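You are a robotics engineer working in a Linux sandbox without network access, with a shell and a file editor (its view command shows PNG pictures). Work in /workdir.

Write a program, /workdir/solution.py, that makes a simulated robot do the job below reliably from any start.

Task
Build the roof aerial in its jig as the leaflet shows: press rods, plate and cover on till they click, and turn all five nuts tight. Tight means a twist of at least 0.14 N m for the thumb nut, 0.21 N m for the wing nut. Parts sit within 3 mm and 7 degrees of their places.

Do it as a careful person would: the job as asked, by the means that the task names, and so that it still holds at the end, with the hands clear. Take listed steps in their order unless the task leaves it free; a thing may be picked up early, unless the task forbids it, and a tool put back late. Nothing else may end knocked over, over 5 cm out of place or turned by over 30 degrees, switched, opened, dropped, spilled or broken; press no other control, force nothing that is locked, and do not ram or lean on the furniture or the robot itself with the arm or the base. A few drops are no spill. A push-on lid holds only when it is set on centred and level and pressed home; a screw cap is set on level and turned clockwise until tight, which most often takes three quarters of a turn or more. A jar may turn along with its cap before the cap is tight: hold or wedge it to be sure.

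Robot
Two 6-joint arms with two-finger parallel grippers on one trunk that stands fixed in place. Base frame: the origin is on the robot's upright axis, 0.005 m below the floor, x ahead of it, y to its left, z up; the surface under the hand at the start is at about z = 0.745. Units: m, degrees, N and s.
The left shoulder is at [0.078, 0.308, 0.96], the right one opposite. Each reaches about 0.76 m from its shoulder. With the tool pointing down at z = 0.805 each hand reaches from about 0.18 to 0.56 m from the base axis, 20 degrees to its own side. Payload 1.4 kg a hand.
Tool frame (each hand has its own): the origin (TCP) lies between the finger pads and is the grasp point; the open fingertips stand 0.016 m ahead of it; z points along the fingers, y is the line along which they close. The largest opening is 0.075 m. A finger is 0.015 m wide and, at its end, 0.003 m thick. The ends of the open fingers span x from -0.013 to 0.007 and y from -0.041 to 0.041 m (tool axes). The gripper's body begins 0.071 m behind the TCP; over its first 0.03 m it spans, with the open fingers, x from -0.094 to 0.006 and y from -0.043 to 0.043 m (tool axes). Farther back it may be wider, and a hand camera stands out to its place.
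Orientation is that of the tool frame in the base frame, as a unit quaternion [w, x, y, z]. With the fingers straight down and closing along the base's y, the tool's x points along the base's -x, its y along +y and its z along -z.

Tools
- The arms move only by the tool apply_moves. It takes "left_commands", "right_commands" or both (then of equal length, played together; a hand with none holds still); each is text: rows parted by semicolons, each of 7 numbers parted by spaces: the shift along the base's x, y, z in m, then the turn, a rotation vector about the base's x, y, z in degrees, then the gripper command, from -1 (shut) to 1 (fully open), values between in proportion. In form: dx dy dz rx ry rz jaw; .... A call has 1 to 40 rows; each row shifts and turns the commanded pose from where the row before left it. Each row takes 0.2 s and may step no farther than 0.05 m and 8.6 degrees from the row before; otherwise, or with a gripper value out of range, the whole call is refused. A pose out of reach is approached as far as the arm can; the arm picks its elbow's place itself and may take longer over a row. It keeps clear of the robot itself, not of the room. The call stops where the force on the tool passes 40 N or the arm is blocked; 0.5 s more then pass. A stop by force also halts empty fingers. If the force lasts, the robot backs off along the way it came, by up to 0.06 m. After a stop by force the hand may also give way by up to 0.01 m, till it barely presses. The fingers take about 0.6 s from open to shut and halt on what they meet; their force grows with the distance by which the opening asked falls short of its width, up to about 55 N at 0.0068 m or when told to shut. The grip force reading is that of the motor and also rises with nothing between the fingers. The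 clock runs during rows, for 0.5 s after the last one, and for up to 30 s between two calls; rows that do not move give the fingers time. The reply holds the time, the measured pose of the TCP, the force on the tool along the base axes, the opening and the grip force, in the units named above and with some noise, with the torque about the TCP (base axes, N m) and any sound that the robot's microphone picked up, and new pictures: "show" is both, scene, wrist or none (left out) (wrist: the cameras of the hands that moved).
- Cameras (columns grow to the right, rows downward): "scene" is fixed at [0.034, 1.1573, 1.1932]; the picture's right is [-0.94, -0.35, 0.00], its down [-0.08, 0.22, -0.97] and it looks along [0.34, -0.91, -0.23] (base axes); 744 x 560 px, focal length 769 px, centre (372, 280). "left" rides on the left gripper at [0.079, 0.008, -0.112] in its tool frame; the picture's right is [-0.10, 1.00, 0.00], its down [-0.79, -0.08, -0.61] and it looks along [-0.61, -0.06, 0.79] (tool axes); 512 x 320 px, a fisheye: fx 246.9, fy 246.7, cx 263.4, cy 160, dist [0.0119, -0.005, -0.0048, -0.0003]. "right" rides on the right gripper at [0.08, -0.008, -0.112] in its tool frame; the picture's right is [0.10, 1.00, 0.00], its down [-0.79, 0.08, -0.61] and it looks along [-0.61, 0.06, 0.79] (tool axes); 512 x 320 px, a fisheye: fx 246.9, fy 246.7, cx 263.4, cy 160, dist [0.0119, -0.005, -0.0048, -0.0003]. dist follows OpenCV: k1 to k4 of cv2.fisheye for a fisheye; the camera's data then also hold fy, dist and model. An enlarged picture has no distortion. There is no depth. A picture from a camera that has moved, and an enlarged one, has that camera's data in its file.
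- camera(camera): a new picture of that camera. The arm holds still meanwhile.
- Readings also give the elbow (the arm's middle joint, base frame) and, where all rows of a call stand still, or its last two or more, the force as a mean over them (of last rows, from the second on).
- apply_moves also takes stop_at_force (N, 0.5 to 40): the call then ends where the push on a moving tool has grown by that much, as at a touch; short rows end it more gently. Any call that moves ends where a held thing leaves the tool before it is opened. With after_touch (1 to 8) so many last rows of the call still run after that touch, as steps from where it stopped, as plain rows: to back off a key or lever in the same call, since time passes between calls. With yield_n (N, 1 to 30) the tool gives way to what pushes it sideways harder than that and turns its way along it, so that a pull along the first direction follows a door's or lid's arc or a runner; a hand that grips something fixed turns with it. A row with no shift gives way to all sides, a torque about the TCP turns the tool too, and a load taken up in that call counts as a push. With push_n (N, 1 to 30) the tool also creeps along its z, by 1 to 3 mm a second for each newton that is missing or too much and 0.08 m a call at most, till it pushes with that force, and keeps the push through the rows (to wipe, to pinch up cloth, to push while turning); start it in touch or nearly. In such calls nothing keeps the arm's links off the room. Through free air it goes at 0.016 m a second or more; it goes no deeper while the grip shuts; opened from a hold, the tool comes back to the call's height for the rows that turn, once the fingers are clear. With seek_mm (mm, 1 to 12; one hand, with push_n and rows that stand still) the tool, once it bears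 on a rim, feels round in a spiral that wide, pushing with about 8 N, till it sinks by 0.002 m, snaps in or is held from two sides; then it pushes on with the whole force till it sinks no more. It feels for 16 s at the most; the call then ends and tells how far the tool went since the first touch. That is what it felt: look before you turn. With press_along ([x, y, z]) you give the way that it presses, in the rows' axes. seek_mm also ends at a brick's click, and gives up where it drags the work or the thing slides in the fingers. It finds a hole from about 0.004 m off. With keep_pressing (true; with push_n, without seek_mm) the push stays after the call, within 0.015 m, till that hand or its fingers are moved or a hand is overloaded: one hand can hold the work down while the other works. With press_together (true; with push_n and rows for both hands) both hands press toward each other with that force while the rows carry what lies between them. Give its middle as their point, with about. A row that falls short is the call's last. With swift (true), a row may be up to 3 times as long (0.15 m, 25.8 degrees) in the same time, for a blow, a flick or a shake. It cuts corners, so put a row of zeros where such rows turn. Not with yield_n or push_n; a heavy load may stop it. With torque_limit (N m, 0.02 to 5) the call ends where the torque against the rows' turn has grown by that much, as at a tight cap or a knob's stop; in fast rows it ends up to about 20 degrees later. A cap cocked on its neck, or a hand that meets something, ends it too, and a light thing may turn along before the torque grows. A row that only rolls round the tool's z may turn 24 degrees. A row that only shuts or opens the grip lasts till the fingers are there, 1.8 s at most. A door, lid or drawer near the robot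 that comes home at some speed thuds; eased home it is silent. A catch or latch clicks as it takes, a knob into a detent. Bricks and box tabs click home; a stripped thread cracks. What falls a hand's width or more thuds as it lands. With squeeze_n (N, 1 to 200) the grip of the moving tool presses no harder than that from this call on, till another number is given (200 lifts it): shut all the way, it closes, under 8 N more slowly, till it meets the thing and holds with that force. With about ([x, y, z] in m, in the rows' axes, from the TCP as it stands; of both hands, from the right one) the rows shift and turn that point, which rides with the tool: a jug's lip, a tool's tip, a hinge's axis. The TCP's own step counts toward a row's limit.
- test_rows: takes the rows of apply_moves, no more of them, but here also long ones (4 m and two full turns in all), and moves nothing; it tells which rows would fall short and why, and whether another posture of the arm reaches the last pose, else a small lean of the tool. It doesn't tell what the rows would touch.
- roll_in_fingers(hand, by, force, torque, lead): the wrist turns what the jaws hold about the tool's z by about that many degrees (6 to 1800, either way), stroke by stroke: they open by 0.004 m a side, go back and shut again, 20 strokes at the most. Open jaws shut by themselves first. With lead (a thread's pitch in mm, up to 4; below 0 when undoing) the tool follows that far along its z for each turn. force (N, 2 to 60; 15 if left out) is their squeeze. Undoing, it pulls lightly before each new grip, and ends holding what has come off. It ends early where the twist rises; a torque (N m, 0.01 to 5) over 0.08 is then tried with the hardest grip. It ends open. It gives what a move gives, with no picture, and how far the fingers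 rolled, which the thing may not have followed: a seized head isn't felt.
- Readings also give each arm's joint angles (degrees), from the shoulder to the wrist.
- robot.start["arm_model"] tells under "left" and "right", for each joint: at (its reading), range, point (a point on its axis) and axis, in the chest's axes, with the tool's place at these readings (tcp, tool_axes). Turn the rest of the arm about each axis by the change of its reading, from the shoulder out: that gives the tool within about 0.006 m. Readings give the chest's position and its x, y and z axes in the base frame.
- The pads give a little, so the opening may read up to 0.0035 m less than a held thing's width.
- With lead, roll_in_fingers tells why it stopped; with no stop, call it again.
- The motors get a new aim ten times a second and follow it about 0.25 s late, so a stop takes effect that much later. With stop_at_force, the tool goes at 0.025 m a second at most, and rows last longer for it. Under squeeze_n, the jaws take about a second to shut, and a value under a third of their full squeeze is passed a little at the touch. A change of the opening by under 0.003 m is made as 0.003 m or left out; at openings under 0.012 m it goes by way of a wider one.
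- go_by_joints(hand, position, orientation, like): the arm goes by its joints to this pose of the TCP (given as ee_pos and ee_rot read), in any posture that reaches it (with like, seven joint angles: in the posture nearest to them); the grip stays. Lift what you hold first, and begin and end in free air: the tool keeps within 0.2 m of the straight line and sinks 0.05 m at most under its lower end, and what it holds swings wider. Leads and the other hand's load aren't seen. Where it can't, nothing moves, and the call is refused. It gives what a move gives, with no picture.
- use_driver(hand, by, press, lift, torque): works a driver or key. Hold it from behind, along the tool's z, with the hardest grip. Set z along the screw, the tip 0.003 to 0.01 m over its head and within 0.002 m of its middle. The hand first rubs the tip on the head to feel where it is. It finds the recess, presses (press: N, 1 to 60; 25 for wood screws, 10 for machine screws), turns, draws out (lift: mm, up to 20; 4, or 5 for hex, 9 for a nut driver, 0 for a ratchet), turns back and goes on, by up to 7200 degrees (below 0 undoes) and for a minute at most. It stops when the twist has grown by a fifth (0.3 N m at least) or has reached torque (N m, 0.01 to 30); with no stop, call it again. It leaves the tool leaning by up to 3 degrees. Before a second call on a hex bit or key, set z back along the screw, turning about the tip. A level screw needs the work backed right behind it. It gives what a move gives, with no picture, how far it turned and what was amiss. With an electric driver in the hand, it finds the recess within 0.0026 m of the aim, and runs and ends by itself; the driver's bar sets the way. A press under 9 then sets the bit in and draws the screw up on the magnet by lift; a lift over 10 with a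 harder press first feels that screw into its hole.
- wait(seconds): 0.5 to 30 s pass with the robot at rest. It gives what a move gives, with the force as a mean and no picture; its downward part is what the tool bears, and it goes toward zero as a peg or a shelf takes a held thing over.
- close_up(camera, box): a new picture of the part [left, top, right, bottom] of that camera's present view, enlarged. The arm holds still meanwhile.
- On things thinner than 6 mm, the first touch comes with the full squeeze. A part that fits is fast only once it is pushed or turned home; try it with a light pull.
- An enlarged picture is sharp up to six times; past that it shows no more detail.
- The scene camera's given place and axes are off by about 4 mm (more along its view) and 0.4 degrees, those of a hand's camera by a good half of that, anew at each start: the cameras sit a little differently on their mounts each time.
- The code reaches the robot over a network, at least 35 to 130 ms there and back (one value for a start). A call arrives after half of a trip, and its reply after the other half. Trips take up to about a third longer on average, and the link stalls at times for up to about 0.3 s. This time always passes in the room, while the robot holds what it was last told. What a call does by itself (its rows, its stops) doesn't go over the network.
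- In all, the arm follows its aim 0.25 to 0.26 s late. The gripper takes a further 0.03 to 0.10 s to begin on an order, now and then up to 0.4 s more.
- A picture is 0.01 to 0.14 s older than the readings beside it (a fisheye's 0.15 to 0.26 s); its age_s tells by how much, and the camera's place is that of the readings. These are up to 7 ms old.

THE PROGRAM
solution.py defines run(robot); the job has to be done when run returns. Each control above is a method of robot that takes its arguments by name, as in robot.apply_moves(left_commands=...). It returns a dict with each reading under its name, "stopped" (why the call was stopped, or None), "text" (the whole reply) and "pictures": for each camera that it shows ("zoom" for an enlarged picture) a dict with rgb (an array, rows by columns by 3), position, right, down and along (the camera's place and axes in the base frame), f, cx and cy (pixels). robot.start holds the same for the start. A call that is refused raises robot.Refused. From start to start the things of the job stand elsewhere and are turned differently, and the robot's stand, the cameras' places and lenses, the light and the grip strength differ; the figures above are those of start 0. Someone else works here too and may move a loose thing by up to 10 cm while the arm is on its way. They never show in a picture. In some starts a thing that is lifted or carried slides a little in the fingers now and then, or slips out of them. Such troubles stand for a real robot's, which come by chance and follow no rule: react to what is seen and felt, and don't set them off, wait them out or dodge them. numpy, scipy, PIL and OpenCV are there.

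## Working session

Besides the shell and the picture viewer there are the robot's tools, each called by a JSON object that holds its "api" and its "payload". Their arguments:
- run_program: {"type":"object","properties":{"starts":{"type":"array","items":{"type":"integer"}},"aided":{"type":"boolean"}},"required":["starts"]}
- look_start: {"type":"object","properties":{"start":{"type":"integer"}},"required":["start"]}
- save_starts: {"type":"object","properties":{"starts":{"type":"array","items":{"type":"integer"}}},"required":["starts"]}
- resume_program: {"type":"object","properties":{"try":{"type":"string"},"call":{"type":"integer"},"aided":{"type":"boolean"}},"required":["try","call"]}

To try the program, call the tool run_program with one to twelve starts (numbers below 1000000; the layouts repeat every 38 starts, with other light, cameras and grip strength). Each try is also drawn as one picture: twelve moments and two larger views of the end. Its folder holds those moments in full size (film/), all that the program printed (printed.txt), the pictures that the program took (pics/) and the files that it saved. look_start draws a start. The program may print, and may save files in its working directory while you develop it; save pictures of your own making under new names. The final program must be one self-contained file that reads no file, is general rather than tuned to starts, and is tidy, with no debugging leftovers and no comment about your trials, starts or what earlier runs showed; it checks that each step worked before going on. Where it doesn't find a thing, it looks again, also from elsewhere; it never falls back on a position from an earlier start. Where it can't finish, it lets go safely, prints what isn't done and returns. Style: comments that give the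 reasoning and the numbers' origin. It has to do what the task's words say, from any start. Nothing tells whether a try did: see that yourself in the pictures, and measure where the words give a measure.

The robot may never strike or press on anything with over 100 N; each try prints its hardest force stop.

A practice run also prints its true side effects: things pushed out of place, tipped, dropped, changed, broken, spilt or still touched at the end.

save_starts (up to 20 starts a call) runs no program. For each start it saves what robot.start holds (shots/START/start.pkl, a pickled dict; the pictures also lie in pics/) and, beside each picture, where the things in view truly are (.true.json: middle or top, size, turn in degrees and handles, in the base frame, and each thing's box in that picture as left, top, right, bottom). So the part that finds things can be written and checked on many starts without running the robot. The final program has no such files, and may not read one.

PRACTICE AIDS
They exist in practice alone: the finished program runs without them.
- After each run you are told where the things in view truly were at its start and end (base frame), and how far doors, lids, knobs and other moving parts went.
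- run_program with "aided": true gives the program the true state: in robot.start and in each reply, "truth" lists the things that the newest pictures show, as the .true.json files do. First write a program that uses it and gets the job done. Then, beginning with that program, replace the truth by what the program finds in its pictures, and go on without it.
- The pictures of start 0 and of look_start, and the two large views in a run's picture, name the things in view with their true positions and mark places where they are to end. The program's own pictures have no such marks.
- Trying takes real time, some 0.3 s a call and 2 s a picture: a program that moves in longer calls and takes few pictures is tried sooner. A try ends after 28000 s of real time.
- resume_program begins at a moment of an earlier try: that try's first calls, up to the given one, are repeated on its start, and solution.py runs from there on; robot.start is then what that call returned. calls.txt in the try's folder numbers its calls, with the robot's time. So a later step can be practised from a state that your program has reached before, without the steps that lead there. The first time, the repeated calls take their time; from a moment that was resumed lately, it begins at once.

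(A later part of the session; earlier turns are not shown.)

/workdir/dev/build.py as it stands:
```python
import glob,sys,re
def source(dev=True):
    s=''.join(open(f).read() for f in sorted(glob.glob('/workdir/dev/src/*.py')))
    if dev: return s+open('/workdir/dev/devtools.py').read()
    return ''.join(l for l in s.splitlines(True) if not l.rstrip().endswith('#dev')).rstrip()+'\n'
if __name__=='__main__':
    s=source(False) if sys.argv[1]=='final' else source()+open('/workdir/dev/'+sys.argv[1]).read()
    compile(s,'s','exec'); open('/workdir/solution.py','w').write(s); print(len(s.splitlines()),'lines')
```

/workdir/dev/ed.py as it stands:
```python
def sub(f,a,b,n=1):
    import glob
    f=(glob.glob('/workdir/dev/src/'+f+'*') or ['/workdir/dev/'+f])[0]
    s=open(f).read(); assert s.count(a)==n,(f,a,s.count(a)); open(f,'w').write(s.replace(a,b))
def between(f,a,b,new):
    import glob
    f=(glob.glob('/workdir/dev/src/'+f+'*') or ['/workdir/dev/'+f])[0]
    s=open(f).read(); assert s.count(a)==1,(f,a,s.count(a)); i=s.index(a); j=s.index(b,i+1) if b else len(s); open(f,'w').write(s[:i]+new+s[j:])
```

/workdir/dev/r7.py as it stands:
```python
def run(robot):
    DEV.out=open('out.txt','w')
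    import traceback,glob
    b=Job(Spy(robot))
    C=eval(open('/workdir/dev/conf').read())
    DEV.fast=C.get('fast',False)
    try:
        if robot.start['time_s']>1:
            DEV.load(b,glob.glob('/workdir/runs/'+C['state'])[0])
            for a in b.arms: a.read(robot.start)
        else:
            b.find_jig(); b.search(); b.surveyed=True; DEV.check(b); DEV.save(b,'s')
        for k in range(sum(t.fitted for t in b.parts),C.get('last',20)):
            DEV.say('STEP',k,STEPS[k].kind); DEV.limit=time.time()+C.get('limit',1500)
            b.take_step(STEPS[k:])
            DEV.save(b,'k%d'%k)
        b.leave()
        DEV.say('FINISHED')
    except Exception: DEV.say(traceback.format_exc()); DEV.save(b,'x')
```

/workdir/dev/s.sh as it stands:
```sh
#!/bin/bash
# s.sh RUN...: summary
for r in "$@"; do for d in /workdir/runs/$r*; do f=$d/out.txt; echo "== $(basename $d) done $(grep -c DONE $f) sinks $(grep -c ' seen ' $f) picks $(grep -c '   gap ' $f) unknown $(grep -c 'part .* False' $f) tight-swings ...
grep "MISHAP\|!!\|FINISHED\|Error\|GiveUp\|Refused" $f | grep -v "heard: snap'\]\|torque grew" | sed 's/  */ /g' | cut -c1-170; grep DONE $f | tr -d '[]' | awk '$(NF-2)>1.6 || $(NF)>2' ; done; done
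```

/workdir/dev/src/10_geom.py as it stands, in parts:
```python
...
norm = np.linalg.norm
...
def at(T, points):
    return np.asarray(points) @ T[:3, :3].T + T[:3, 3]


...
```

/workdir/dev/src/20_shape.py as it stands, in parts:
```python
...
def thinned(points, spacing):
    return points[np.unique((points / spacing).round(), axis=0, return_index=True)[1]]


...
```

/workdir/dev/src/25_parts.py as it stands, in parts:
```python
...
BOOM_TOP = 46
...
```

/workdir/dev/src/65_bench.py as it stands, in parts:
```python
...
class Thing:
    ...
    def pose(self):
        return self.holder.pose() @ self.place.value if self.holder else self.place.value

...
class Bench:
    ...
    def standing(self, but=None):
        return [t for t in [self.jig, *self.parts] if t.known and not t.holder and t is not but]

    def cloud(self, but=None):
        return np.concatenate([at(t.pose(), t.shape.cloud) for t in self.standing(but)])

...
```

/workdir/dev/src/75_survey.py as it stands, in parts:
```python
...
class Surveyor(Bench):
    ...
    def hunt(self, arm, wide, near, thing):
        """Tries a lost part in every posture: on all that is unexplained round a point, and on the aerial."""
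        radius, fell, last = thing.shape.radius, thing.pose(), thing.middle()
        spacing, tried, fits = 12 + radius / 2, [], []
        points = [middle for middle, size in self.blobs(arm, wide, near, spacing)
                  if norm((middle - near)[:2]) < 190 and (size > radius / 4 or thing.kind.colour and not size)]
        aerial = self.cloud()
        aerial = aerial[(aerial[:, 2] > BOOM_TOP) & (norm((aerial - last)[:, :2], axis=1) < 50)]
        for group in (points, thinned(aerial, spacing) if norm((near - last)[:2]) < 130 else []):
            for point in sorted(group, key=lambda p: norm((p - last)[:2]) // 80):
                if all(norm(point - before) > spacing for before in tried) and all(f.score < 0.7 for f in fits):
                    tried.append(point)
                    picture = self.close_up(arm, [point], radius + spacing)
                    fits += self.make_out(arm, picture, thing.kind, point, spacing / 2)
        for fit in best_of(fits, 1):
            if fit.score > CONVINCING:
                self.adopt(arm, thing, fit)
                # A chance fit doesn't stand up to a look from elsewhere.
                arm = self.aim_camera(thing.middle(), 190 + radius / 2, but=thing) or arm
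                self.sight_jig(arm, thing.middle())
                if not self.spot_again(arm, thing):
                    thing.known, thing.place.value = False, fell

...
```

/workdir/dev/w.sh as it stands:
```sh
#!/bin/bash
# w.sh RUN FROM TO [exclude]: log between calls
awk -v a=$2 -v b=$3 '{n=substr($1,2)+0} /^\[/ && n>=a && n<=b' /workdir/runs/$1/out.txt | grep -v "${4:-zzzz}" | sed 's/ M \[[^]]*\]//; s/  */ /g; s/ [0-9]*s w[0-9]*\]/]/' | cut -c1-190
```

```bash
cd /workdir/dev; ./w.sh 045_start11 393 500 "jig" | cut -c1-150 | tail -70
```

```text
[466] blob 206 [135. 212.] 1 None [('balun', 0.37, 307, 74, 0)]
[466] blob 207 [135. 212.] 2 None [('balun', 0.41, 202, 59, 36)]
[467] blob 208 [135. 269.] 0 None [('balun', 0.12, 315, 21, 12)]
[467] blob 209 [135. 269.] 1 None [('balun', 0.11, 317, 23, 12)]
[467] blob 210 [135. 269.] 2 None [('balun', 0.5, 237, 79, 1)]
[467] aim right [ -15. -370. 62.] -0.12 [-10.3 16.5 92.3 71.8 0. 12.6] 0.0
[467] swing left 1 22
[469] swing right 1 22
[473] blob 212 [ -75. -342.] 0 None [('balun', 0.3, 206, 41, 23)]
[473] blob 213 [ -75. -342.] 1 None [('balun', 0.29, 206, 43, 23)]
[473] blob 214 [ -75. -342.] 2 None [('balun', 0.58, 195, 92, 0)]
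[474] blob 215 [ 74. -342.] 0 None [('balun', 0.27, 208, 52, 16)]
[474] blob 216 [ 74. -342.] 1 None [('balun', 0.31, 293, 51, 16)]
[474] blob 217 [ 74. -342.] 2 None [('balun', 0.63, 301, 95, 0)]
[474] aim right [ 55.2 -359.1 34.9] -0.16 [-7.3 39.2 76.4 65.1 -0.2 9.6] 0.0
[474] swing right 1 22
[477] fit 219 r balun sc 0.64 len 293 d [-1. 1.6 -1.3] [-0.7 -0.6 -0.1] sur 4.01
[477] plan balun 7.44 right via [ 53.9 -365.4 35.9] -> [-135. -38. 9.2] up 89 50 w 11.4 tip [1.5 0. 7.7] lean 42 0
[477] swing right 1 22
[479] fit 220 r balun sc 0.23 len 243 d [-3.1 -0.8 1.6] [-0.1 -1.7 -2.7] sur None
[479] blob 221 [ 54. -358.] 0 None [('balun', 0.47, 218, 100, 58)]
[479] blob 222 [ 54. -358.] 1 None [('balun', 0.45, 201, 100, 60)]
[479] blob 223 [ 54. -358.] 2 None [('balun', 0.55, 200, 93, 0)]
[479] fit 224 r balun sc 0.23 len 243 d [-3.1 -0.8 1.6] [-0.1 -1.7 -2.7] sur None
[479] MISHAP it has moved
[479] aim right [ 53.9 -358.4 8. ] 0.8 [ -8.6 12.9 111.6 41.2 1.4 10.4] 0.17
[479] swing right 1 22
[483] fit 226 r dipole sc 0.77 len 416 d [-0.9 -0.8 0.3] [ 0.5 0. -0. ] sur 1.69
[484] fit 227 r reflector sc 0.78 len 675 d [ 0.3 0.1 -1.3] [0.2 0. 0.5] sur 1.78
[485] blob 228 [ 75. -342.] 0 None [('balun', 0.22, 203, 32, 5)]
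[485] blob 229 [ 75. -342.] 1 None [('balun', 0.34, 212, 63, 30)]
[485] blob 230 [ 75. -342.] 2 None [('balun', 0.6, 302, 93, 0)]
[485] aim right [ 53.9 -358.4 8. ] 0.58 [ 8.9 40.1 84.9 69.9 -39.5 -99.7] 0.0
[485] swing right 1 22
[489] blob 232 [ 74. -354.] 0 None [('balun', 0.33, 205, 45, 29)]
[489] blob 233 [ 74. -354.] 1 None [('balun', 0.31, 225, 45, 25)]
[489] blob 234 [ 74. -354.] 2 None [('balun', 0.61, 163, 90, 0)]
[490] blob 235 [ 72. -309.] 0 None [('balun', 0.3, 202, 40, 7)]
[490] blob 236 [ 72. -309.] 1 None [('balun', 0.38, 271, 48, 4)]
[490] blob 237 [ 72. -309.] 2 None [('balun', 0.62, 187, 58, 7)]
[491] blob 238 [ 78. -458.] 0 None [('balun', 0.43, 298, 99, 50)]
[491] blob 239 [ 78. -458.] 1 None [('balun', 0.56, 300, 99, 64)]
[491] blob 240 [ 78. -458.] 2 None [('balun', 0.65, 298, 100, 32)]
[492] blob 241 [ 138. -455.] 0 None [('balun', 0.55, 189, 96, 39)]
[492] blob 242 [ 138. -455.] 1 None [('balun', 0.58, 267, 98, 45)]
[492] blob 243 [ 138. -455.] 2 None [('balun', 0.65, 305, 100, 27)]
[493] blob 244 [ 18. -468.] 0 None [('balun', 0.54, 178, 98, 53)]
[493] blob 245 [ 18. -468.] 1 None [('balun', 0.52, 251, 99, 60)]
[493] blob 246 [ 18. -468.] 2 None [('balun', 0.61, 288, 100, 42)]
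[494] blob 247 [ 110. -468.] 0 None [('balun', 0.53, 218, 95, 45)]
[494] blob 248 [ 110. -468.] 1 None [('balun', 0.68, 255, 99, 46)]
[494] blob 249 [ 110. -468.] 2 None [('balun', 0.66, 324, 100, 35)]
[495] blob 250 [ 168. -468.] 0 None [('balun', 0.42, 172, 99, 54)]
[495] blob 251 [ 168. -468.] 1 None [('balun', 0.41, 199, 100, 51)]
[495] blob 252 [ 168. -468.] 2 None [('balun', 0.6, 202, 100, 30)]
[496] blob 253 [ -65. -455.] 0 None [('balun', 0.53, 277, 98, 54)]
[496] blob 254 [ -65. -455.] 1 None [('balun', 0.54, 292, 99, 64)]
[496] blob 255 [ -65. -455.] 2 None [('balun', 0.63, 217, 99, 0)]
[497] blob 256 [ -35. -468.] 0 None [('balun', 0.52, 241, 100, 32)]
[497] blob 257 [ -35. -468.] 1 None [('balun', 0.57, 228, 99, 46)]
[497] blob 258 [ -35. -468.] 2 None [('balun', 0.62, 170, 98, 35)]
[498] blob 259 [ -76. -309.] 0 None [('balun', 0.37, 191, 46, 11)]
[498] blob 260 [ -76. -309.] 1 None [('balun', 0.68, 253, 76, 0)]
[498] blob 261 [ -76. -309.] 2 None [('balun', 0.66, 140, 72, 1)]
[498] GiveUp time limit
[498] STEP 5 thumb nut
[498] plan thumb nut 1.35 right final [ -63.8 -226.2 0. ] -> [21. -4.1 65. ] up 0 0 w 22.34 tip [-0.3 -0.5 8.5] lean 10 10
[498] plan thumb nut 1.65 right final [128.2 -32.5 0. ] -> [21. -4.1 65. ] up 0 0 w 22.34 tip [0.9 0.5 8.7] lean 20 20
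[498] swing right 3 22
[500] fit 262 r thumb nut sc 0.66 len 138 d [ 0.3 -0.7 0. ] [ 0.1 0. -0.4] sur 0.98
```

```bash
cd /workdir/dev; ./w.sh 045_start17 499 530 "jig" | cut -c1-150 | tail -50; cat devtools.py | sed -n 1,200p | grep -n "def " 
```

```text
[499] MISHAP it has fallen
[499] aim right [ -0. -159.1 8. ] 1.66 [ 14.1 -13.3 142.1 22.6 -6.8 -11.4] 0.25
[499] swing right 1 22
[503] fit 277 r washer sc 0.8 len 103 d [ 0.1 -0.1 -0.1] [ 0.1 -0.1 0.3] sur 0.45
[504] fit 278 r wing nut sc 0.79 len 185 d [-0.4 -0.2 -0.1] [-0.4 0. -0.3] sur 1.85
[505] blob 279 [ -76. -320.] 0 None [('reflector', 0.16, 624, 68, 4)]
[505] blob 280 [ -76. -320.] 1 None [('reflector', 0.14, 183, 54, 0)]
[505] blob 281 [ -76. -320.] 2 None [('reflector', 0.43, 307, 100, 0)]
[506] blob 282 [ 178. -125.] 0 None [('reflector', 0.59, 650, 87, 0)]
[506] blob 283 [ 178. -125.] 1 None [('reflector', 0.57, 668, 88, 0)]
[506] blob 284 [ 178. -125.] 2 None [('reflector', 0.4, 600, 99, 0)]
[507] blob 285 [ -6. -193.] 0 None [('reflector', 0.32, 333, 57, 0)]
[507] blob 286 [ -6. -193.] 1 None [('reflector', 0.41, 595, 60, 0)]
[507] blob 287 [ -6. -193.] 2 None [('reflector', 0.38, 402, 85, 15)]
[507] aim right [ -0. -159.1 8. ] 3.26 [ 14.6 26.9 100.1 53.5 0.8 36.3] 0.67
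[507] swing right 1 22
[511] blob 289 [ -6. -193.] 0 None [('reflector', 0.17, 360, 43, 2)]
[511] blob 290 [ -6. -193.] 1 None [('reflector', 0.14, 368, 39, 2)]
[511] blob 291 [ -6. -193.] 2 None [('reflector', 0.3, 444, 52, 26)]
[511] aim right [ 22. -170. 8.] 0.03 [ -6.5 21.9 99.3 59.7 5.5 -82.6] 0.0
[511] swing right 2 22
[515] blob 293 [-105. -278.] 0 None [('reflector', 0.21, 275, 54, 0)]
[515] blob 294 [-105. -278.] 1 None [('reflector', 0.27, 288, 54, 0)]
[515] blob 295 [-105. -278.] 2 None [('reflector', 0.35, 320, 77, 45)]
[516] blob 296 [ 75. -349.] 0 None [('reflector', 0.03, 283, 11, 4)]
[516] blob 297 [ 75. -349.] 1 None [('reflector', 0.08, 437, 25, 14)]
[516] blob 298 [ 75. -349.] 2 None [('reflector', 0.2, 259, 54, 0)]
[517] blob 299 [ -6. -193.] 0 None [('reflector', 0.37, 530, 73, 0)]
[517] blob 300 [ -6. -193.] 1 None [('reflector', 0.3, 450, 60, 0)]
[517] blob 301 [ -6. -193.] 2 None [('reflector', 0.33, 316, 54, 0)]
[517] aim right [ -15. -110. 62.] -0.16 [ 16.9 15.9 93. 66.8 -0.8 -16. ] 0.0
[517] swing right 1 22
[521] blob 303 [ -6. -193.] 0 None [('reflector', 0.27, 453, 60, 0)]
[521] blob 304 [ -6. -193.] 1 None [('reflector', 0.28, 424, 56, 1)]
[521] blob 305 [ -6. -193.] 2 None [('reflector', 0.41, 327, 95, 0)]
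[521] aim right [ 22. -40. 8.] 0.34 [20.8 21.6 98.2 54.9 14.7 69.4] 0.0
[521] swing right 1 22
[522] GiveUp time limit
[522] FINISHED
7:    def say(*a): print('[%d %.0fs w%.0f]'%(DEV.calls,DEV.t,time.time()-DEV.t0),*[round(float(x),2) if isinstance(x,(float,np.floating)) else x for x in a],file=DEV.out,flush=True)
9:    def show(fit,tag):
18:    def fit(bench,arm,thing,fit,guess,surprise):
24:    def plan(p,cost,m):
29:    def blob(middle,radius,kind,fits,fit):
33:    def masks(rgb,masks,clear):
39:    def check(b):
44:    def save(b,tag):
52:    def load(b,f):
61:    def __init__(s,r): s.r=r; s.start=r.start; s.Refused=r.Refused; s.log=[]; s.seen={}; s.truth=r.start.get('truth',[]); s.fix()
62:    def fix(s):
67:    def __getattr__(s,n):
68:        def f(**k):
76:def truth_jig(truth):
82:def truth_poses(kinds,truth,J):
87:def _rel(s,t,seat,a=None):
```

```bash
cd /workdir/dev; ./w.sh 045_start11 393 466 "jig" | grep -v "\] [01] None\|swing" | cut -c1-130; cat mont.py; sed -n 9,38p devtools.py
```

```text
[393] MISHAP it has fallen
[393] aim left [-113.1 36. 8. ] 4.82 [-43. 31.4 83.5 70.2 -0.8 40.1] 1.0
[397] fit 159 l cover sc 0.79 len 436 d [0.2 0.1 1. ] [ 0.6 -0.1 0.2] sur 2.94
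[397] aim left [-113.1 36. 8. ] 4.94 [-49.1 21.6 105.8 47.3 9.9 45.2] 1.0
[400] aim left [-130. 130. 62.] -0.12 [-35. 8.4 101.3 71.2 1.9 32. ] 0.0
[403] aim left [22. 60. 8.] 0.26 [-20.3 35.4 80.2 66.4 -10.2 107.6] 0.0
[406] aim left [-15. 130. 62.] -0.08 [-28. 24.3 81. 70.8 3.5 24.8] 0.0
[409] aim right [ 22. -40. 8.] 0.22 [34.4 39.6 69.7 69.8 7.8 57.5] 0.0
[414] aim right [-130. -110. 62.] -0.12 [ 39.8 9.1 100.7 71.6 -3.6 -37.4] 0.0
[417] aim right [ -15. -110. 62.] -0.08 [ 30.9 23.2 82.7 70.9 -5.8 -28.3] 0.0
[421] blob 169 [ -14. -280.] 2 None [('balun', 0.49, 211, 84, 42)]
[421] aim left [ 22. 190. 8.] 0.08 [-6. 31.5 84.5 68.8 -5.5 93.1] 0.0
[427] blob 173 [135. 211.] 2 None [('balun', 0.33, 84, 64, 37)]
[427] aim left [100. 130. 62.] 0.01 [-24.6 35.2 66.6 64.6 6.6 20.5] 0.0
[431] blob 177 [135. 211.] 2 None [('balun', 0.45, 215, 59, 0)]
[432] blob 180 [135. 268.] 2 None [('balun', 0.49, 295, 87, 48)]
[432] aim right [ 22. -170. 8.] 0.08 [ 8.4 26.3 93. 65.2 4.4 -96.2] 0.0
[438] blob 184 [ 74. -309.] 2 None [('balun', 0.65, 184, 96, 0)]
[439] blob 187 [ 75. -349.] 2 None [('balun', 0.66, 267, 96, 0)]
[439] aim right [ 72.3 -307. 22.3] -0.16 [-0.5 43.7 71.6 65.3 -0.8 2.8] 0.0
[442] fit 189 r balun sc 0.35 len 234 d [ -0.8 -13.4 -7. ] [ 0.1 -2.3 -4.1] sur None
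[442] blob 192 [ 72. -307.] 2 None [('balun', 0.6, 198, 90, 0)]
[442] fit 193 r balun sc 0.35 len 234 d [ -0.8 -13.4 -7. ] [ 0.1 -2.3 -4.1] sur None
[442] aim right [ 100. -110. 62.] 0.0 [ 26.4 33.4 69.7 64.6 -9.9 -22.8] 0.0
[446] blob 197 [ 238. -218.] 2 None [('balun', 0.52, 186, 99, 0)]
[446] aim left [-130. 390. 62.] -0.13 [ 15.1 8. 102.1 74.8 -0.4 -18. ] 0.0
[451] aim left [-15. 390. 62.] -0.07 [ 11.2 25.6 78.8 75.6 -1.6 -14.1] 0.0
[454] aim right [-130. -370. 62.] -0.13 [-12.8 -1. 112.7 73.9 -0.8 15.2] 0.0
[460] blob 203 [ -75. -342.] 2 None [('balun', 0.61, 204, 92, 0)]
[460] aim left [100. 390. 62.] 0.04 [ 9.3 37.3 61.9 71. -3.6 -11.9] 0.0
[466] blob 207 [135. 212.] 2 None [('balun', 0.41, 202, 59, 36)]
import sys,os
from PIL import Image, ImageDraw
def mont(files,cols,scale=1.0,out='/workdir/dev/m.png'):
    ims=[Image.open(f).convert('RGB') for f in files]
    ims=[i.resize((int(i.width*scale),int(i.height*scale)),Image.LANCZOS) for i in ims]
    w=max(i.width for i in ims);h=max(i.height for i in ims)
    W=Image.new('RGB',(w*cols,h*((len(ims)+cols-1)//cols)))
    for k,i in enumerate(ims):
        ImageDraw.Draw(i).text((2,2),os.path.basename(files[k])[:-4],fill=(255,0,255))
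        W.paste(i,((k%cols)*w,(k//cols)*h))
    W.save(out)
if __name__=='__main__': mont(sys.argv[3:],int(sys.argv[1]),float(sys.argv[2]))
    def show(fit,tag):
        DEV.n+=1
        if not DEV.draw: return
        im=np.ascontiguousarray(fit.picture.rgb[...,::-1]).astype(np.uint8)
        for T,c in((fit.guess,(0,160,255)),(fit.T,(255,0,255))):
            f=copy.copy(fit); f.T=T
            for u in np.round(fit.picture.pixels(at(T,f.edges()[0]))).astype(int)[::2 if c[0]==0 else 1]: im[u[1]:u[1]+2,u[0]:u[0]+2]=c
        cv2.imwrite(DEV.dir+'/f%04d_%03d_%s.jpg'%(DEV.calls,DEV.n,tag.replace(' ','')),im)
    @staticmethod
    def fit(bench,arm,thing,fit,guess,surprise):
        DEV.show(fit,thing.kind.name)
        if fit.score>0.4 and not thing.holder: DEV.meas.append(dict(call=DEV.calls,side=arm.side,thing=-1 if thing is bench.jig else bench.parts.index(thing),motors=arm.motors,play=arm.play,ja=getattr(arm,'reply')[arm.side+'_joint angles'],score=fit.score,read=fit.reading(),aim=arm.aim,held=bool(arm.held)))
        W=thing.pose(); c=shift(*(thing.shape.middle if thing is not bench.jig else (0,arm.pose()[1,3],46))); d=as_six(inv(guess.T@c)@fit.T@c)
        DEV.say('  fit',DEV.n,arm.side[0],thing.kind.name,'held' if thing.holder else '','sc',fit.score,'len',round(fit.length),'d',W[:3,:3]@d[:3],W[:3,:3]@d[3:],'sur',surprise)
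    @staticmethod
    def plan(p,cost,m):
        if not m: return DEV.say('plan',p.thing.kind.name,'NONE',as_six(p.thing.pose()))
        P=p.thing.pose()
        DEV.say('plan',p.thing.kind.name,cost,m.arm.side,'final' if m.final else 'via',P[:3,3],'->',m.target[:3,3],'up %.0f %.0f'%(angle(P[:3,2],Z),angle(m.target[:3,2],Z)),'w',m.grip.width,'tip',at(m.grip.T,Z*16),'lean %.0f %.0f'%(angle((P@m.grip.T)[:3,2],-Z),angle((m.target@m.grip.T)[:3,2],-Z)))
    @staticmethod
    def blob(middle,radius,kind,fits,fit):
        if fit: DEV.show(fit,'B%02d'%(fit.score*100)+fit.kind.name)
        DEV.say(' blob',DEV.n,middle[:2].round(),round(radius),kind and kind.name,[(f.kind.name,round(float(f.score),2),round(f.length),*(f.note if f is fit else())) for f in sorted(filter(None,fits),key=lambda f:-f.score)[:3]])
    @staticmethod
    def masks(rgb,masks,clear):
        if not DEV.draw or os.path.exists('m%04d.jpg'%DEV.calls): return
        o=np.zeros(rgb.shape,np.uint8)+60
        for (k,m),c in list(zip(masks,[(0,0,255),(0,255,255),(255,0,0),(255,255,255)]))[::-1]: o[m]=c
        o[~clear]//=4; cv2.imwrite('m%04d.jpg'%DEV.calls,np.vstack([rgb[...,::-1].astype(np.uint8),o]))
    @staticmethod
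```

View /workdir/runs/045_start17/film.png

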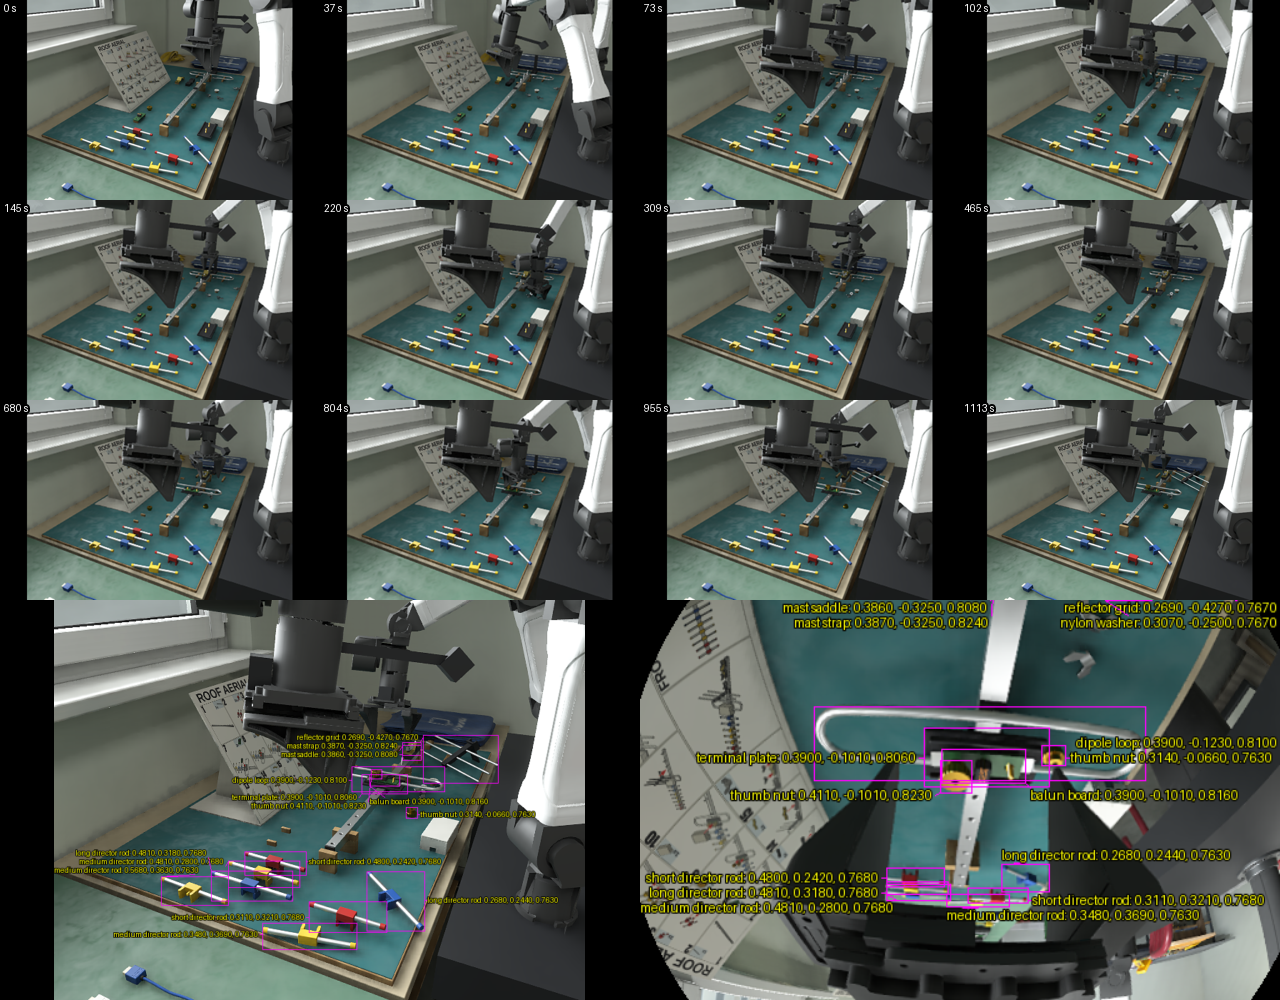

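```bash
cd /workdir/dev; cat > e.py <<'E'
from ed import *
sub('75','''on all that is unexplained round a point, and on the aerial."""''','''on all that is unexplained round a point, and on what it fell onto."""''')
sub('75','''        aerial = self.cloud()
        aerial = aerial[(aerial[:, 2] > BOOM_TOP) & (norm((aerial - last)[:, :2], axis=1) < 50)]
        for group in (points, thinned(aerial, spacing) if norm((near - last)[:2]) < 130 else []):
''','''        tops = [at(t.pose(), t.shape.cloud) for t in self.standing() if t is not self.jig]
        tops = np.concatenate([NOTHING] + [top[norm((top - last)[:, :2], axis=1) < 50] for top in tops])
        for group in (points, thinned(tops, spacing) if norm((near - last)[:2]) < 130 else []):
''')
E
grep -n "def standing" -A12 src/65_bench.py; grep -n "def cloud" -A12 src/65_bench.py; grep -n "def thinned" -A8 src/*; grep -n "zeros((0" src/*; grep -n "def park" -A14 src/*
```

```text
58:    def standing(self, but=None):
59-        return [t for t in [self.jig, *self.parts] if t.known and not t.holder and t is not but]
60-
61-    def cloud(self, but=None):
62-        return np.concatenate([at(t.pose(), t.shape.cloud) for t in self.standing(but)])
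63-
64-    # --- measuring
65-
66-    def seen_by(self, arm, thing):
67-        """The thing's pose in the axes of the arm's camera."""
68-        camera = arm.mount.estimate() if thing.holder else arm.camera()
69-        return camera.inverse() @ thing.place.estimate()
70-
61:    def cloud(self, but=None):
62-        return np.concatenate([at(t.pose(), t.shape.cloud) for t in self.standing(but)])
63-
64-    # --- measuring
65-
66-    def seen_by(self, arm, thing):
67-        """The thing's pose in the axes of the arm's camera."""
68-        camera = arm.mount.estimate() if thing.holder else arm.camera()
69-        return camera.inverse() @ thing.place.estimate()
70-
71-    def screens(self, but=None):
72-        """The shapes and poses of all that may hide something, the robot's own trunk too."""
73-        return [(t.shape, t.pose()) for t in self.standing(but)] + [(TRUNK, inv(self.stand.value))]
src/20_shape.py:38:def thinned(points, spacing):
src/20_shape.py-39-    return points[np.unique((points / spacing).round(), axis=0, return_index=True)[1]]
src/20_shape.py-40-
src/20_shape.py-41-
src/20_shape.py-42-def box(x, y, z, **look):
src/20_shape.py-43-    """Each side is given as (from, to), or as a half width about zero."""
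src/20_shape.py-44-    spans = [(-s, s) if np.isscalar(s) else s for s in (x, y, z)]
src/20_shape.py-45-    return Solid(list(itertools.product(*spans)), **look)
src/20_shape.py-46-
src/65_bench.py:256:    def park(self, arm):
src/65_bench.py-257-        if abs(arm.goal - arm.aside).max() > 5:
src/65_bench.py-258-            self.swing(arm, arm.aside)
src/65_bench.py-259-        # Whatever stops the other arm also resets this one's commanded pose.
src/65_bench.py-260-        arm.adrift = True
src/65_bench.py-261-
src/65_bench.py-262-    def swing(self, arm, end):
src/65_bench.py-263-        opening = arm.opening
src/65_bench.py-264-        for _ in range(3):
src/65_bench.py-265-            arm.regain()
src/65_bench.py-266-            start = arm.goal
src/65_bench.py-267-            way, margin = Pathfinder(self, arm, end).way()
src/65_bench.py-268-            DEV.say("swing", arm.side, len(way), margin)  #dev
src/65_bench.py-269-            # Where it is tight, the hand goes slowly, and its fingers open only on arrival.
src/65_bench.py-270-            tight = margin < WIDE_BERTH and not arm.held and abs(opening - arm.gap) > 3
```

```bash
cd /workdir/dev; cat > e.py <<'E'
from ed import *
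sub('75','''on all that is unexplained round a point, and on the aerial."""''','''on all that is unexplained round a point, and on what it fell onto."""''')
sub('75','''        aerial = self.cloud()
        aerial = aerial[(aerial[:, 2] > BOOM_TOP) & (norm((aerial - last)[:, :2], axis=1) < 50)]
        for group in (points, thinned(aerial, spacing) if norm((near - last)[:2]) < 130 else []):
''','''        tops = self.cloud()
        tops = tops[(tops[:, 2] > 20) & (norm((tops - last)[:, :2], axis=1) < 50)]
        for group in (points, thinned(tops, spacing) if norm((near - last)[:2]) < 130 else []):
''')
E
python e.py; echo "dict(limit=1500,fast=True)" > conf; python build.py r7.py
```

```text
2847 lines
```

{"api": "run_program", "payload": {"starts": [6,7], "aided": true}}

```text
start 6: the program ran to its end; ended at 1580 s after 1071 calls; force stops 0; side effects: none; picture: runs/046_start6/film.png
truly, at the start (base frame, m): dipole loop middle [0.559, -0.42, 0.758], turned -85.0 degrees; balun board middle [0.644, 0.172, 0.759], turned 5.0 degrees; reflector grid middle [0.565, -0.498, 0.8], turned 95.0 degrees; nylon washer middle [0.463, -0.24, 0.754], turned -85.0 degrees; mast saddle middle [0.628, -0.286, 0.749], turned -85.0 degrees; mast strap middle [0.689, -0.281, 0.761], turned -85.0 degrees; short director rod middle [0.41, 0.328, 0.755], turned -85.0 degrees; short director rod middle [0.586, 0.267, 0.755], turned -85.0 degrees; medium director rod middle [0.37, 0.215, 0.75], turned -112.0 degrees; medium director rod middle [0.724, 0.239, 0.75], turned -58.0 degrees; medium director rod middle [0.379, 0.415, 0.74], turned -85.0 degrees; long director rod middle [0.413, 0.291, 0.755], turned -85.0 degrees; long director rod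 middle [0.62, 0.371, 0.75], turned 91.0 degrees; terminal plate middle [0.4, 0.112, 0.759], turned -176.0 degrees; thumb nut middle [0.45, -0.045, 0.75], turned -67.0 degrees; thumb nut middle [0.374, -0.124, 0.75], turned 84.0 degrees
truly, at the end (base frame, m): dipole loop middle [0.531, -0.106, 0.798], turned -87.0 degrees; balun board middle [0.53, -0.084, 0.804], turned 93.0 degrees; reflector grid middle [0.539, -0.2, 0.832], turned -85.0 degrees; nylon washer middle [0.542, -0.222, 0.794], turned 171.0 degrees; mast saddle middle [0.549, -0.307, 0.795], turned -85.0 degrees; mast strap middle [0.549, -0.307, 0.811], turned 95.0 degrees; short director rod middle [0.506, 0.199, 0.79], turned -85.0 degrees; short director rod middle [0.509, 0.161, 0.79], turned -85.0 degrees; medium director rod middle [0.512, 0.123, 0.79], turned -85.0 degrees; medium director rod middle [0.519, 0.047, 0.79], turned -85.0 degrees; medium director rod middle [0.515, 0.085, 0.79], turned 95.0 degrees; long director rod middle [0.522, 0.009, 0.79], turned -85.0 degrees; long director rod middle [0.525, -0.028, 0.79], turned -85.0 degrees; terminal plate middle [0.53, -0.084, 0.794], turned 95.0 degrees; terminal cover middle [0.53, -0.084, 0.809], turned 95.0 degrees; wing nut middle [0.546, -0.274, 0.82], turned 64.0 degrees
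At the medium rod: the fingers missed it.
At the medium rod: it lies otherwise than it seemed.
At the medium rod: the fingers missed it.
At the medium rod: it lies otherwise than it seemed.
At the long rod: it has moved.
At the washer: it has shifted in the fingers.

start 7: the program ran to its end; ended at 1188 s after 884 calls; force stops 0; side effects: none; picture: runs/046_start7/film.png
truly, at the start (base frame, m): dipole loop middle [0.401, -0.272, 0.776], turned -83.0 degrees; balun board middle [0.464, 0.322, 0.777], turned 7.0 degrees; reflector grid middle [0.41, -0.351, 0.818], turned 97.0 degrees; nylon washer middle [0.299, -0.096, 0.772], turned -83.0 degrees; mast saddle middle [0.465, -0.137, 0.767], turned -83.0 degrees; mast strap middle [0.526, -0.129, 0.779], turned -83.0 degrees; short director rod middle [0.225, 0.47, 0.773], turned -83.0 degrees; short director rod middle [0.403, 0.415, 0.773], turned -83.0 degrees; medium director rod middle [0.409, 0.527, 0.768], turned -85.0 degrees; medium director rod middle [0.398, 0.453, 0.773], turned -83.0 degrees; medium director rod middle [0.209, 0.532, 0.768], turned 104.0 degrees; long director rod middle [0.229, 0.432, 0.773], turned -83.0 degrees; long director rod middle [0.528, 0.43, 0.768], turned 158.0 degrees; terminal plate middle [0.211, 0.304, 0.777], turned 116.0 degrees; thumb nut middle [0.437, 0.126, 0.768], turned -20.0 degrees; thumb nut middle [0.388, 0.131, 0.768], turned 55.0 degrees
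truly, at the end (base frame, m): dipole loop middle [0.362, 0.04, 0.815], turned -84.0 degrees; balun board middle [0.36, 0.062, 0.821], turned 97.0 degrees; reflector grid middle [0.373, -0.053, 0.85], turned -84.0 degrees; nylon washer middle [0.376, -0.074, 0.812], turned -143.0 degrees; mast saddle middle [0.386, -0.16, 0.813], turned -83.0 degrees; mast strap middle [0.386, -0.16, 0.829], turned 97.0 degrees; short director rod middle [0.33, 0.307, 0.807], turned -83.0 degrees; short director rod middle [0.326, 0.344, 0.807], turned -83.0 degrees; medium director rod middle [0.339, 0.231, 0.807], turned 97.0 degrees; medium director rod middle [0.335, 0.269, 0.807], turned -83.0 degrees; medium director rod middle [0.344, 0.193, 0.807], turned -83.0 degrees; long director rod middle [0.348, 0.156, 0.807], turned -83.0 degrees; long director rod middle [0.353, 0.118, 0.807], turned -83.0 degrees; terminal plate middle [0.36, 0.062, 0.811], turned 97.0 degrees; thumb nut middle [0.339, 0.06, 0.828], turned -5.0 degrees; thumb nut middle [0.381, 0.065, 0.829], turned 87.0 degrees
```

```bash
cd /workdir/dev; ./s.sh 046; grep -n "fast" src/* devtools.py
```

```text
== 046_start6 done 20 sinks 27 picks 36 unknown 0 tight-swings 3
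[281 384s w540] MISHAP the fingers missed it
[283 394s w556] MISHAP it lies otherwise than it seemed
[394 609s w829] MISHAP the fingers missed it
[396 624s w853] MISHAP it lies otherwise than it seemed
[536 821s w1125] MISHAP it has moved
[869 1312s w1990] MISHAP it has shifted in the fingers
[1071 1580s w2592] FINISHED
642 1008s w1396 DONE dipole 0.8 1.3 4.1
== 046_start7 done 20 sinks 26 picks 29 unknown 0 tight-swings 4
[884 1188s w2081] FINISHED
src/25_parts.py:18:# meets a stud, a rail or the boom, and finish what makes it fast.
src/87_screw.py:131:            if DEV.fast and len(idle) > (3 if thing.kind.order > 2 else 2): return  #dev
devtools.py:5:    out=sys.stdout; log=[]; meas=[]; n=0; calls=0; t=0; t0=time.time(); draw=True; fast=False; limit=1e99; dir='.'
```

```bash
cd /workdir/dev; cat src/85_build* src/87_screw*
```

```text
# ----------------------------------------------------------------------------
# Fitting the parts
# ----------------------------------------------------------------------------

# Where to aim after a part has caught on its stud's top: the same again, then round about.
RETRIES = [0 * X] * 3 + [level(a) * (0.8 + a / 1500) for a in range(0, 1200, 137)]


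class Builder(Handler):
    def sight_seat(self, arm, thing, seat):
        """Measures the aerial and the part in the same picture, so that the arm's errors drop out."""
        points = np.r_[at(thing.pose(), thing.shape.corners), [seat[:3, 3] + Y * 55 * s for s in SIDES]]
        picture = self.close_up(arm, points)
        near = [t for t in self.parts if t.fitted and t is not thing and abs(t.middle() - seat[:3, 3])[1] < 60]
        landmarks = [self.jig] + sorted(near, key=lambda t: abs(t.shape.radius - 50))[:2]
        self.unseen = 0 if any([self.measure(arm, picture, t) for t in landmarks]) else self.unseen + 1
        if self.unseen > 8:
            raise GiveUp("the aerial isn't in its jig any more")
        return self.measure(arm, picture, thing)

    def insert(self, thing, seat, step):
        """Brings the held part over its seat, and down as far as it goes by itself."""
        arm, entry = thing.holder, step.entry
        # A nut slides down to where the thread begins.
        lowest = entry - 5 if step.finish == "screw" else 1

        def tool(offset):
            return shift(*offset) @ seat @ inv(thing.place.value)

        def sight():
            if not (arm.grips(arm.grip) and (self.sight_seat(arm, thing, seat) or self.measure_hold(thing))):
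                raise Mishap("it has shifted in the fingers")
            q = arm.angles(tool(Z * entry))
            if (q < LOWEST).any() or (q > HIGHEST).any():
                raise Mishap("held like this, it can't be set on straight")

        def height():
            return (thing.pose() - seat)[2, 3]

        def sink(offset, heights):
            # Once the part is past its entry, it is only friction that stops the arm short.
            for way in (heights, [heights[-1] - 1.5]):
                arm.bear_down([tool(offset + Z * h) for h in [*way, way[-1]]],
                              [0] * len(way) + [1.5], thing.place.value[:3, 3])
                DEV.rel("sink %.0f" % way[-1], thing, seat)  #dev
                if not heights[-1] + 2.8 < height() < entry - 1:
                    break
            return height() < heights[-1] + 2.8

        self.travel(arm, tool(Z * max(entry + 16, 32)))
        sight()
        for attempt, offset in enumerate(RETRIES):
            arm.glide(tool(offset + Z * (entry + 4)))
            sight()
            DEV.rel("seen", thing, seat)  #dev
            arm.settle(tool(offset + Z * (entry + 2.5)), 0.45, 1.3, [thing.place.value[:3, 3]], tries=5)
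            # Short rows, as the joints break loose one after another and a long one would swerve.
            if sink(offset, entry + np.array([1.7, 0.9, 0.1, -0.8, -2, -3.5, -5])):
                if entry - 5 <= lowest or sink(offset, np.linspace(entry - 5, lowest, int(entry / 4) + 1)[1:]):
                    return
            arm.glide(shift(0, 0, max(entry + 7 - height(), 7)) @ arm.pose(), touching=True)
            if attempt > 1 and self.clearance(tool(Z * (lowest + 3)), arm.gap, self.cloud()) < 0:
                raise Mishap("held like this, the fingers are in its way")
        raise Mishap("it doesn't go on")

    def misfit(self, thing, seat):
        """How far a part is beside and above its seat, and how far turned; round ones may only tilt."""
        P = thing.pose()
        off = thing.middle() - at(seat, thing.shape.middle)
        turned = angle(P[:3, 2], Z) if thing.kind.is_round else norm(rotvec(inv(thing.kind.nearest(seat, P)) @ P))
        return np.array([norm(off[:2]), abs(off[2]), turned])

    def confirm(self, arm, thing, seat):
        """Measures a part on the aerial, from elsewhere if it doesn't show from here."""
        thing.place.loosen(thing.level_spread([0.7, 0.7, 3, 2, 2, 2]))
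        if not self.sight_seat(arm, thing, seat):
            views = (self.aim_camera(thing.middle(), far, [a], thing) for far in (220, 300) for a in self.arms)
            if not any(a and self.sight_seat(a, thing, seat) for a in views):
                self.lose(thing, "it isn't on the aerial")
        DEV.rel("end", thing, seat)  #dev

    def withdraw(self, arm, thing, seat):
        """Takes the hand off a part on the aerial, and measures how that sits."""
        if thing.holder:
            self.let_go(thing)
        self.lift(arm)
        self.confirm(arm, thing, seat)

    def latched(self):
        return [sound for sound in self.heard if sound in ("snap", "click", "pop")][-1:] in (["snap"], ["click"])

    def press(self, thing):
        """Presses on the middle of a part with the shut fingers, harder and harder till it clicks."""
        top = at(thing.pose(), Z * thing.shape.boxes[0, 1, 2])
        cloud, options = self.cloud(), []
        cloud = cloud[(cloud[:, 2] > top[2] + 3) | (norm(cloud - top, axis=1) > 25)]
        # The hand leans a little, so that it is known which corner of the fingertips bears.
        for arm, yaw, lean in itertools.product(self.arms, range(0, 360, 15), (-30, -18, -8, 8, 18, 30)):
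            corner = np.array([6.5 if lean < 0 else -5, 0, FINGERTIP])
            T = shift(*top) @ turn(Z * yaw) @ turn(Y * (180 + lean)) @ shift(*-corner)
            options.append((self.reach_cost(arm, T) + self.reach_cost(arm, shift(0, 0, 30) @ T)
                            + (lean / 40) ** 2, arm, T, corner))
        for cost, arm, T, corner in sorted(options, key=lambda option: option[0]):
            if np.isfinite(cost) and min(self.clearance(T, 0, cloud), self.elbow_room(arm, T, cloud)) > 3:
                break
        else:
            raise GiveUp("no finger reaches the " + thing.kind.name)
        arm.opening = 0
        self.travel(arm, shift(0, 0, 16) @ T)
        self.sight_seat(arm, thing, thing.pose())
        arm.glide(shift(0, 0, 5) @ T)
        arm.settle(shift(0, 0, 5) @ T, 1.2, 3, [corner], tries=3)
        arm.glide(T, touching=True)
        arm.bear_down([shift(0, 0, -2) @ T] * 2, [2, 4], corner)
        T = arm.pose()
        # Push fits take up to about 25 N; a call stops by itself at 40 N.
        for force in range(10, 38, 3):
            if not arm.bear_down([T], [force], corner) or self.latched():
                break
        DEV.say("   pressed", force, self.heard, at(arm.pose(), corner) - top, arm.reply[arm.side + "_wrist_force"])  #dev
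        if not arm.adrift:
            arm.bear_down([T] * 3, [force * 0.6, force * 0.3, 0], corner)
        arm.glide(shift(0, 0, 10) @ T, touching=True)
        return arm


# ----------------------------------------------------------------------------
# Turning the nuts
# ----------------------------------------------------------------------------

# A stroke begins with the nut at yaw, and depth is how far the fingers then reach below its top.
Stroke = namedtuple("Stroke", "arm grip yaw length depth")
FINGER_ROOM = 9  # how much wider than a nut the fingers open
TIGHT = {"thumb nut": 0.14, "wing nut": 0.21}  # N m, from the task
LEAD = 0.9 / 360  # mm for a degree; the threads are M5 and M6
MOST_TURNS = 12  # nearly twice what a thread is long
ANY_YAW = [0.3, 0.3, 1, 0.3, 0.3, 36]  # a spread that takes in every turn of a wing nut


class Screwer(Builder):
    def round_about(self, thing, seat):
        """What stands near a nut. The fingertips pass over what is low, or rest on it, as on the balun's core."""
        cloud = self.cloud(but=thing)
        return cloud[(norm(cloud - seat[:3, 3], axis=1) < 200) & (cloud[:, 2] > seat[2, 3] + 13)]

    def strokes(self, thing, seat):
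        """All clockwise turns of a nut on its seat that the arms have room for."""
        cloud, yaws = self.round_about(thing, seat), np.arange(0, -360, -10)
        for arm, grip in itertools.product(self.arms, thing.kind.twists):
            poses = np.array([seat @ turn(Z * yaw) @ grip.T for yaw in yaws])
            depth = thing.shape.corners[:, 2].max() - at(grip.T, FINGER.corners)[:, 2].min()
            costs = self.reach_cost(arm, poses) + self.reach_cost(arm, shift(0, 0, depth + 16) @ poses)
            free = [np.isfinite(cost) and self.clearance(T, grip.width + FINGER_ROOM, cloud) > 2
                    and self.elbow_room(arm, T, cloud) > 0 for cost, T in zip(costs, poses)]
            for k in np.flatnonzero(free):
                yield Stroke(arm, grip, yaws[k], 10 * (np.argmin(np.roll(free, -k)) - 1), depth)

    def askew(self, thing, stroke):
        """How far the fingers would be turned from the nut's wings, as a share of what they bear.

        The blades are wide enough for wing tips 16 degrees askew; closing on the hub, they square the wings up.
        """
        turned = wrap(stroke.yaw - bearing(thing.pose()[:3, 0]), 360 / thing.kind.order)
        return abs(turned) / (16 if stroke.grip.width > 30 else 24)

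    def best_stroke(self, thing, strokes):
        """The stroke that turns farthest from how the nut stands."""
        def merit(stroke):
            askew = self.askew(thing, stroke)
            return (stroke.length - 25 * askew ** 2 - 1000 * (askew > 0.8 or stroke.length < 20)
                    - 0.5 * angle(stroke.grip.T[:3, 2], -Z) - 50 * stroke.grip.cost)

        return max(strokes, key=merit)

    def take_nut(self, thing, seat, strokes):
        """Grips the nut on its stud for the best of the strokes, and returns that."""
        def tool(height):
            P = thing.pose()
            return shift(*P[:2, 3], max(P[2, 3], seat[2, 3]) + height) @ turn(Z * stroke.yaw) @ stroke.grip.T

        for attempt in range(5):
            stroke = self.best_stroke(thing, strokes)
            arm = stroke.arm
            DEV.say("stroke", arm.side, stroke.yaw, stroke.length, stroke.grip.width, angle(stroke.grip.T[:3, 2], -Z))  #dev
            arm.opening = stroke.grip.width + FINGER_ROOM
            self.travel(arm, tool(stroke.depth + 9))
            if not self.sight_seat(arm, thing, seat) and not attempt:
                self.confirm(arm, thing, seat)
            elif self.askew(thing, stroke) < 1.1:
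                break
        DEV.rel("nut", thing, seat)  #dev
        arm.settle(tool(stroke.depth + 6), 2.5, 6, tries=2)
        arm.glide(tool(0), pace=6, touching=True)
        arm.settle(tool(0), 3, 2, tries=3, touching=True)
        DEV.say("    down", at(arm.pose(), Z * 16) - at(tool(0), Z * 16), arm.reply[arm.side + "_wrist_force"])  #dev
        arm.jaws(0)
        if not arm.grips(stroke.grip):
            self.leave_nut(arm, thing, stroke)
            thing.place.loosen(ANY_YAW)
            raise Mishap("the fingers missed the nut")
        return stroke

    def twist(self, arm, thing, angles, **options):
        """Turns the hand about the nut's axis; returns how far it got and the torque that it then bears."""
        T, axis = arm.pose(), thing.pose()[:3, 3]
        # The aerial weighs under 3 N and lies loose in the jig, so the hand keeps it down.
        arm.bear_down([shift(0, 0, -a * LEAD) @ turn_about(axis, Z * -a) @ T for a in angles],
                      [2] * len(angles), at(inv(T), axis), **options)
        turned = (-rotvec(arm.pose() @ inv(T))[2] + 20) % 360 - 20
        thing.place.reset(thing.place.estimate() @ turn(Z * -turned) @ shift(0, 0, -turned * LEAD), about(0, 0))
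        force, torque = arm.reply[arm.side + "_wrist_force"], arm.reply[arm.side + "_ft_torque"]
        torque = (torque + np.cross(arm.pose()[:3, 3] - axis, force) / 1000)[2]
        DEV.say("    twist", angles[-1], turned, at(arm.pose() @ inv(T), axis) - axis, force, "Mz", torque, arm.gap)  #dev
        return turned, torque

    def leave_nut(self, arm, thing, stroke):
        arm.jaws(stroke.grip.width + FINGER_ROOM)
        arm.glide(shift(0, 0, stroke.depth + 13) @ arm.pose(), touching=True)
        thing.place.loosen([0, 0, 0.5, 0.1, 0.1, 8])

    def tighten(self, arm, thing, room, enough):
        """Turns on in small steps, within room degrees; tells whether the torque stayed above enough."""
        torques = [0]
        while room > 0 and len(torques) < 16:
            turned, torque = self.twist(arm, thing, [8])
            room -= turned
            torques.append(torque)
            if min(torques[-2:]) > enough or torque > 1.35 * enough:
                return True
        return False

    def screw(self, thing, seat):
        """Runs a nut down its stud, and tightens it."""
        tight = TIGHT[thing.kind.name]
        strokes = list(self.strokes(thing, seat))
        if not strokes:
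            raise GiveUp("no hand has room to turn the " + thing.kind.name)
        # The stud tells where the nut is; the pictures then need only tell how high, and how it is turned.
        P = thing.pose()
        thing.place.reset(shift(*seat[:2, 3], P[2, 3]) @ turn(Z * bearing(P[:3, 0])), [0.4, 0.4, 1.5, 0.5, 0.5, 3])
        thing.threaded = True
        idle = [0.06]  # the torques read while it runs freely: the joints' friction
        total = 0
        while total < MOST_TURNS * 360 and len(idle) < 100:
            stroke = self.take_nut(thing, seat, strokes)
            arm = stroke.arm
            turned, torque = self.twist(arm, thing, eased(stroke.length // 24 + 2) * stroke.length,
                                        swift=True, torque_limit=tight)
            total += turned
            idle.append(torque)
            # Half as much again as is asked for, since a reading scatters by 0.04 N m.
            enough = max(np.median(idle), 0.06) + 1.5 * tight
            done = ((turned < stroke.length - 8 or torque > enough - tight / 2)
                    and self.tighten(arm, thing, stroke.length + 8 - turned, enough))
            self.leave_nut(arm, thing, stroke)
            if DEV.fast and len(idle) > (3 if thing.kind.order > 2 else 2): return  #dev
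            if "crack" in self.heard:
                raise GiveUp("a thread has stripped")
            if done:
                self.sight_seat(arm, thing, seat)
                DEV.rel("tight", thing, seat)  #dev
                return
        raise Mishap("the nut doesn't get tight")
```

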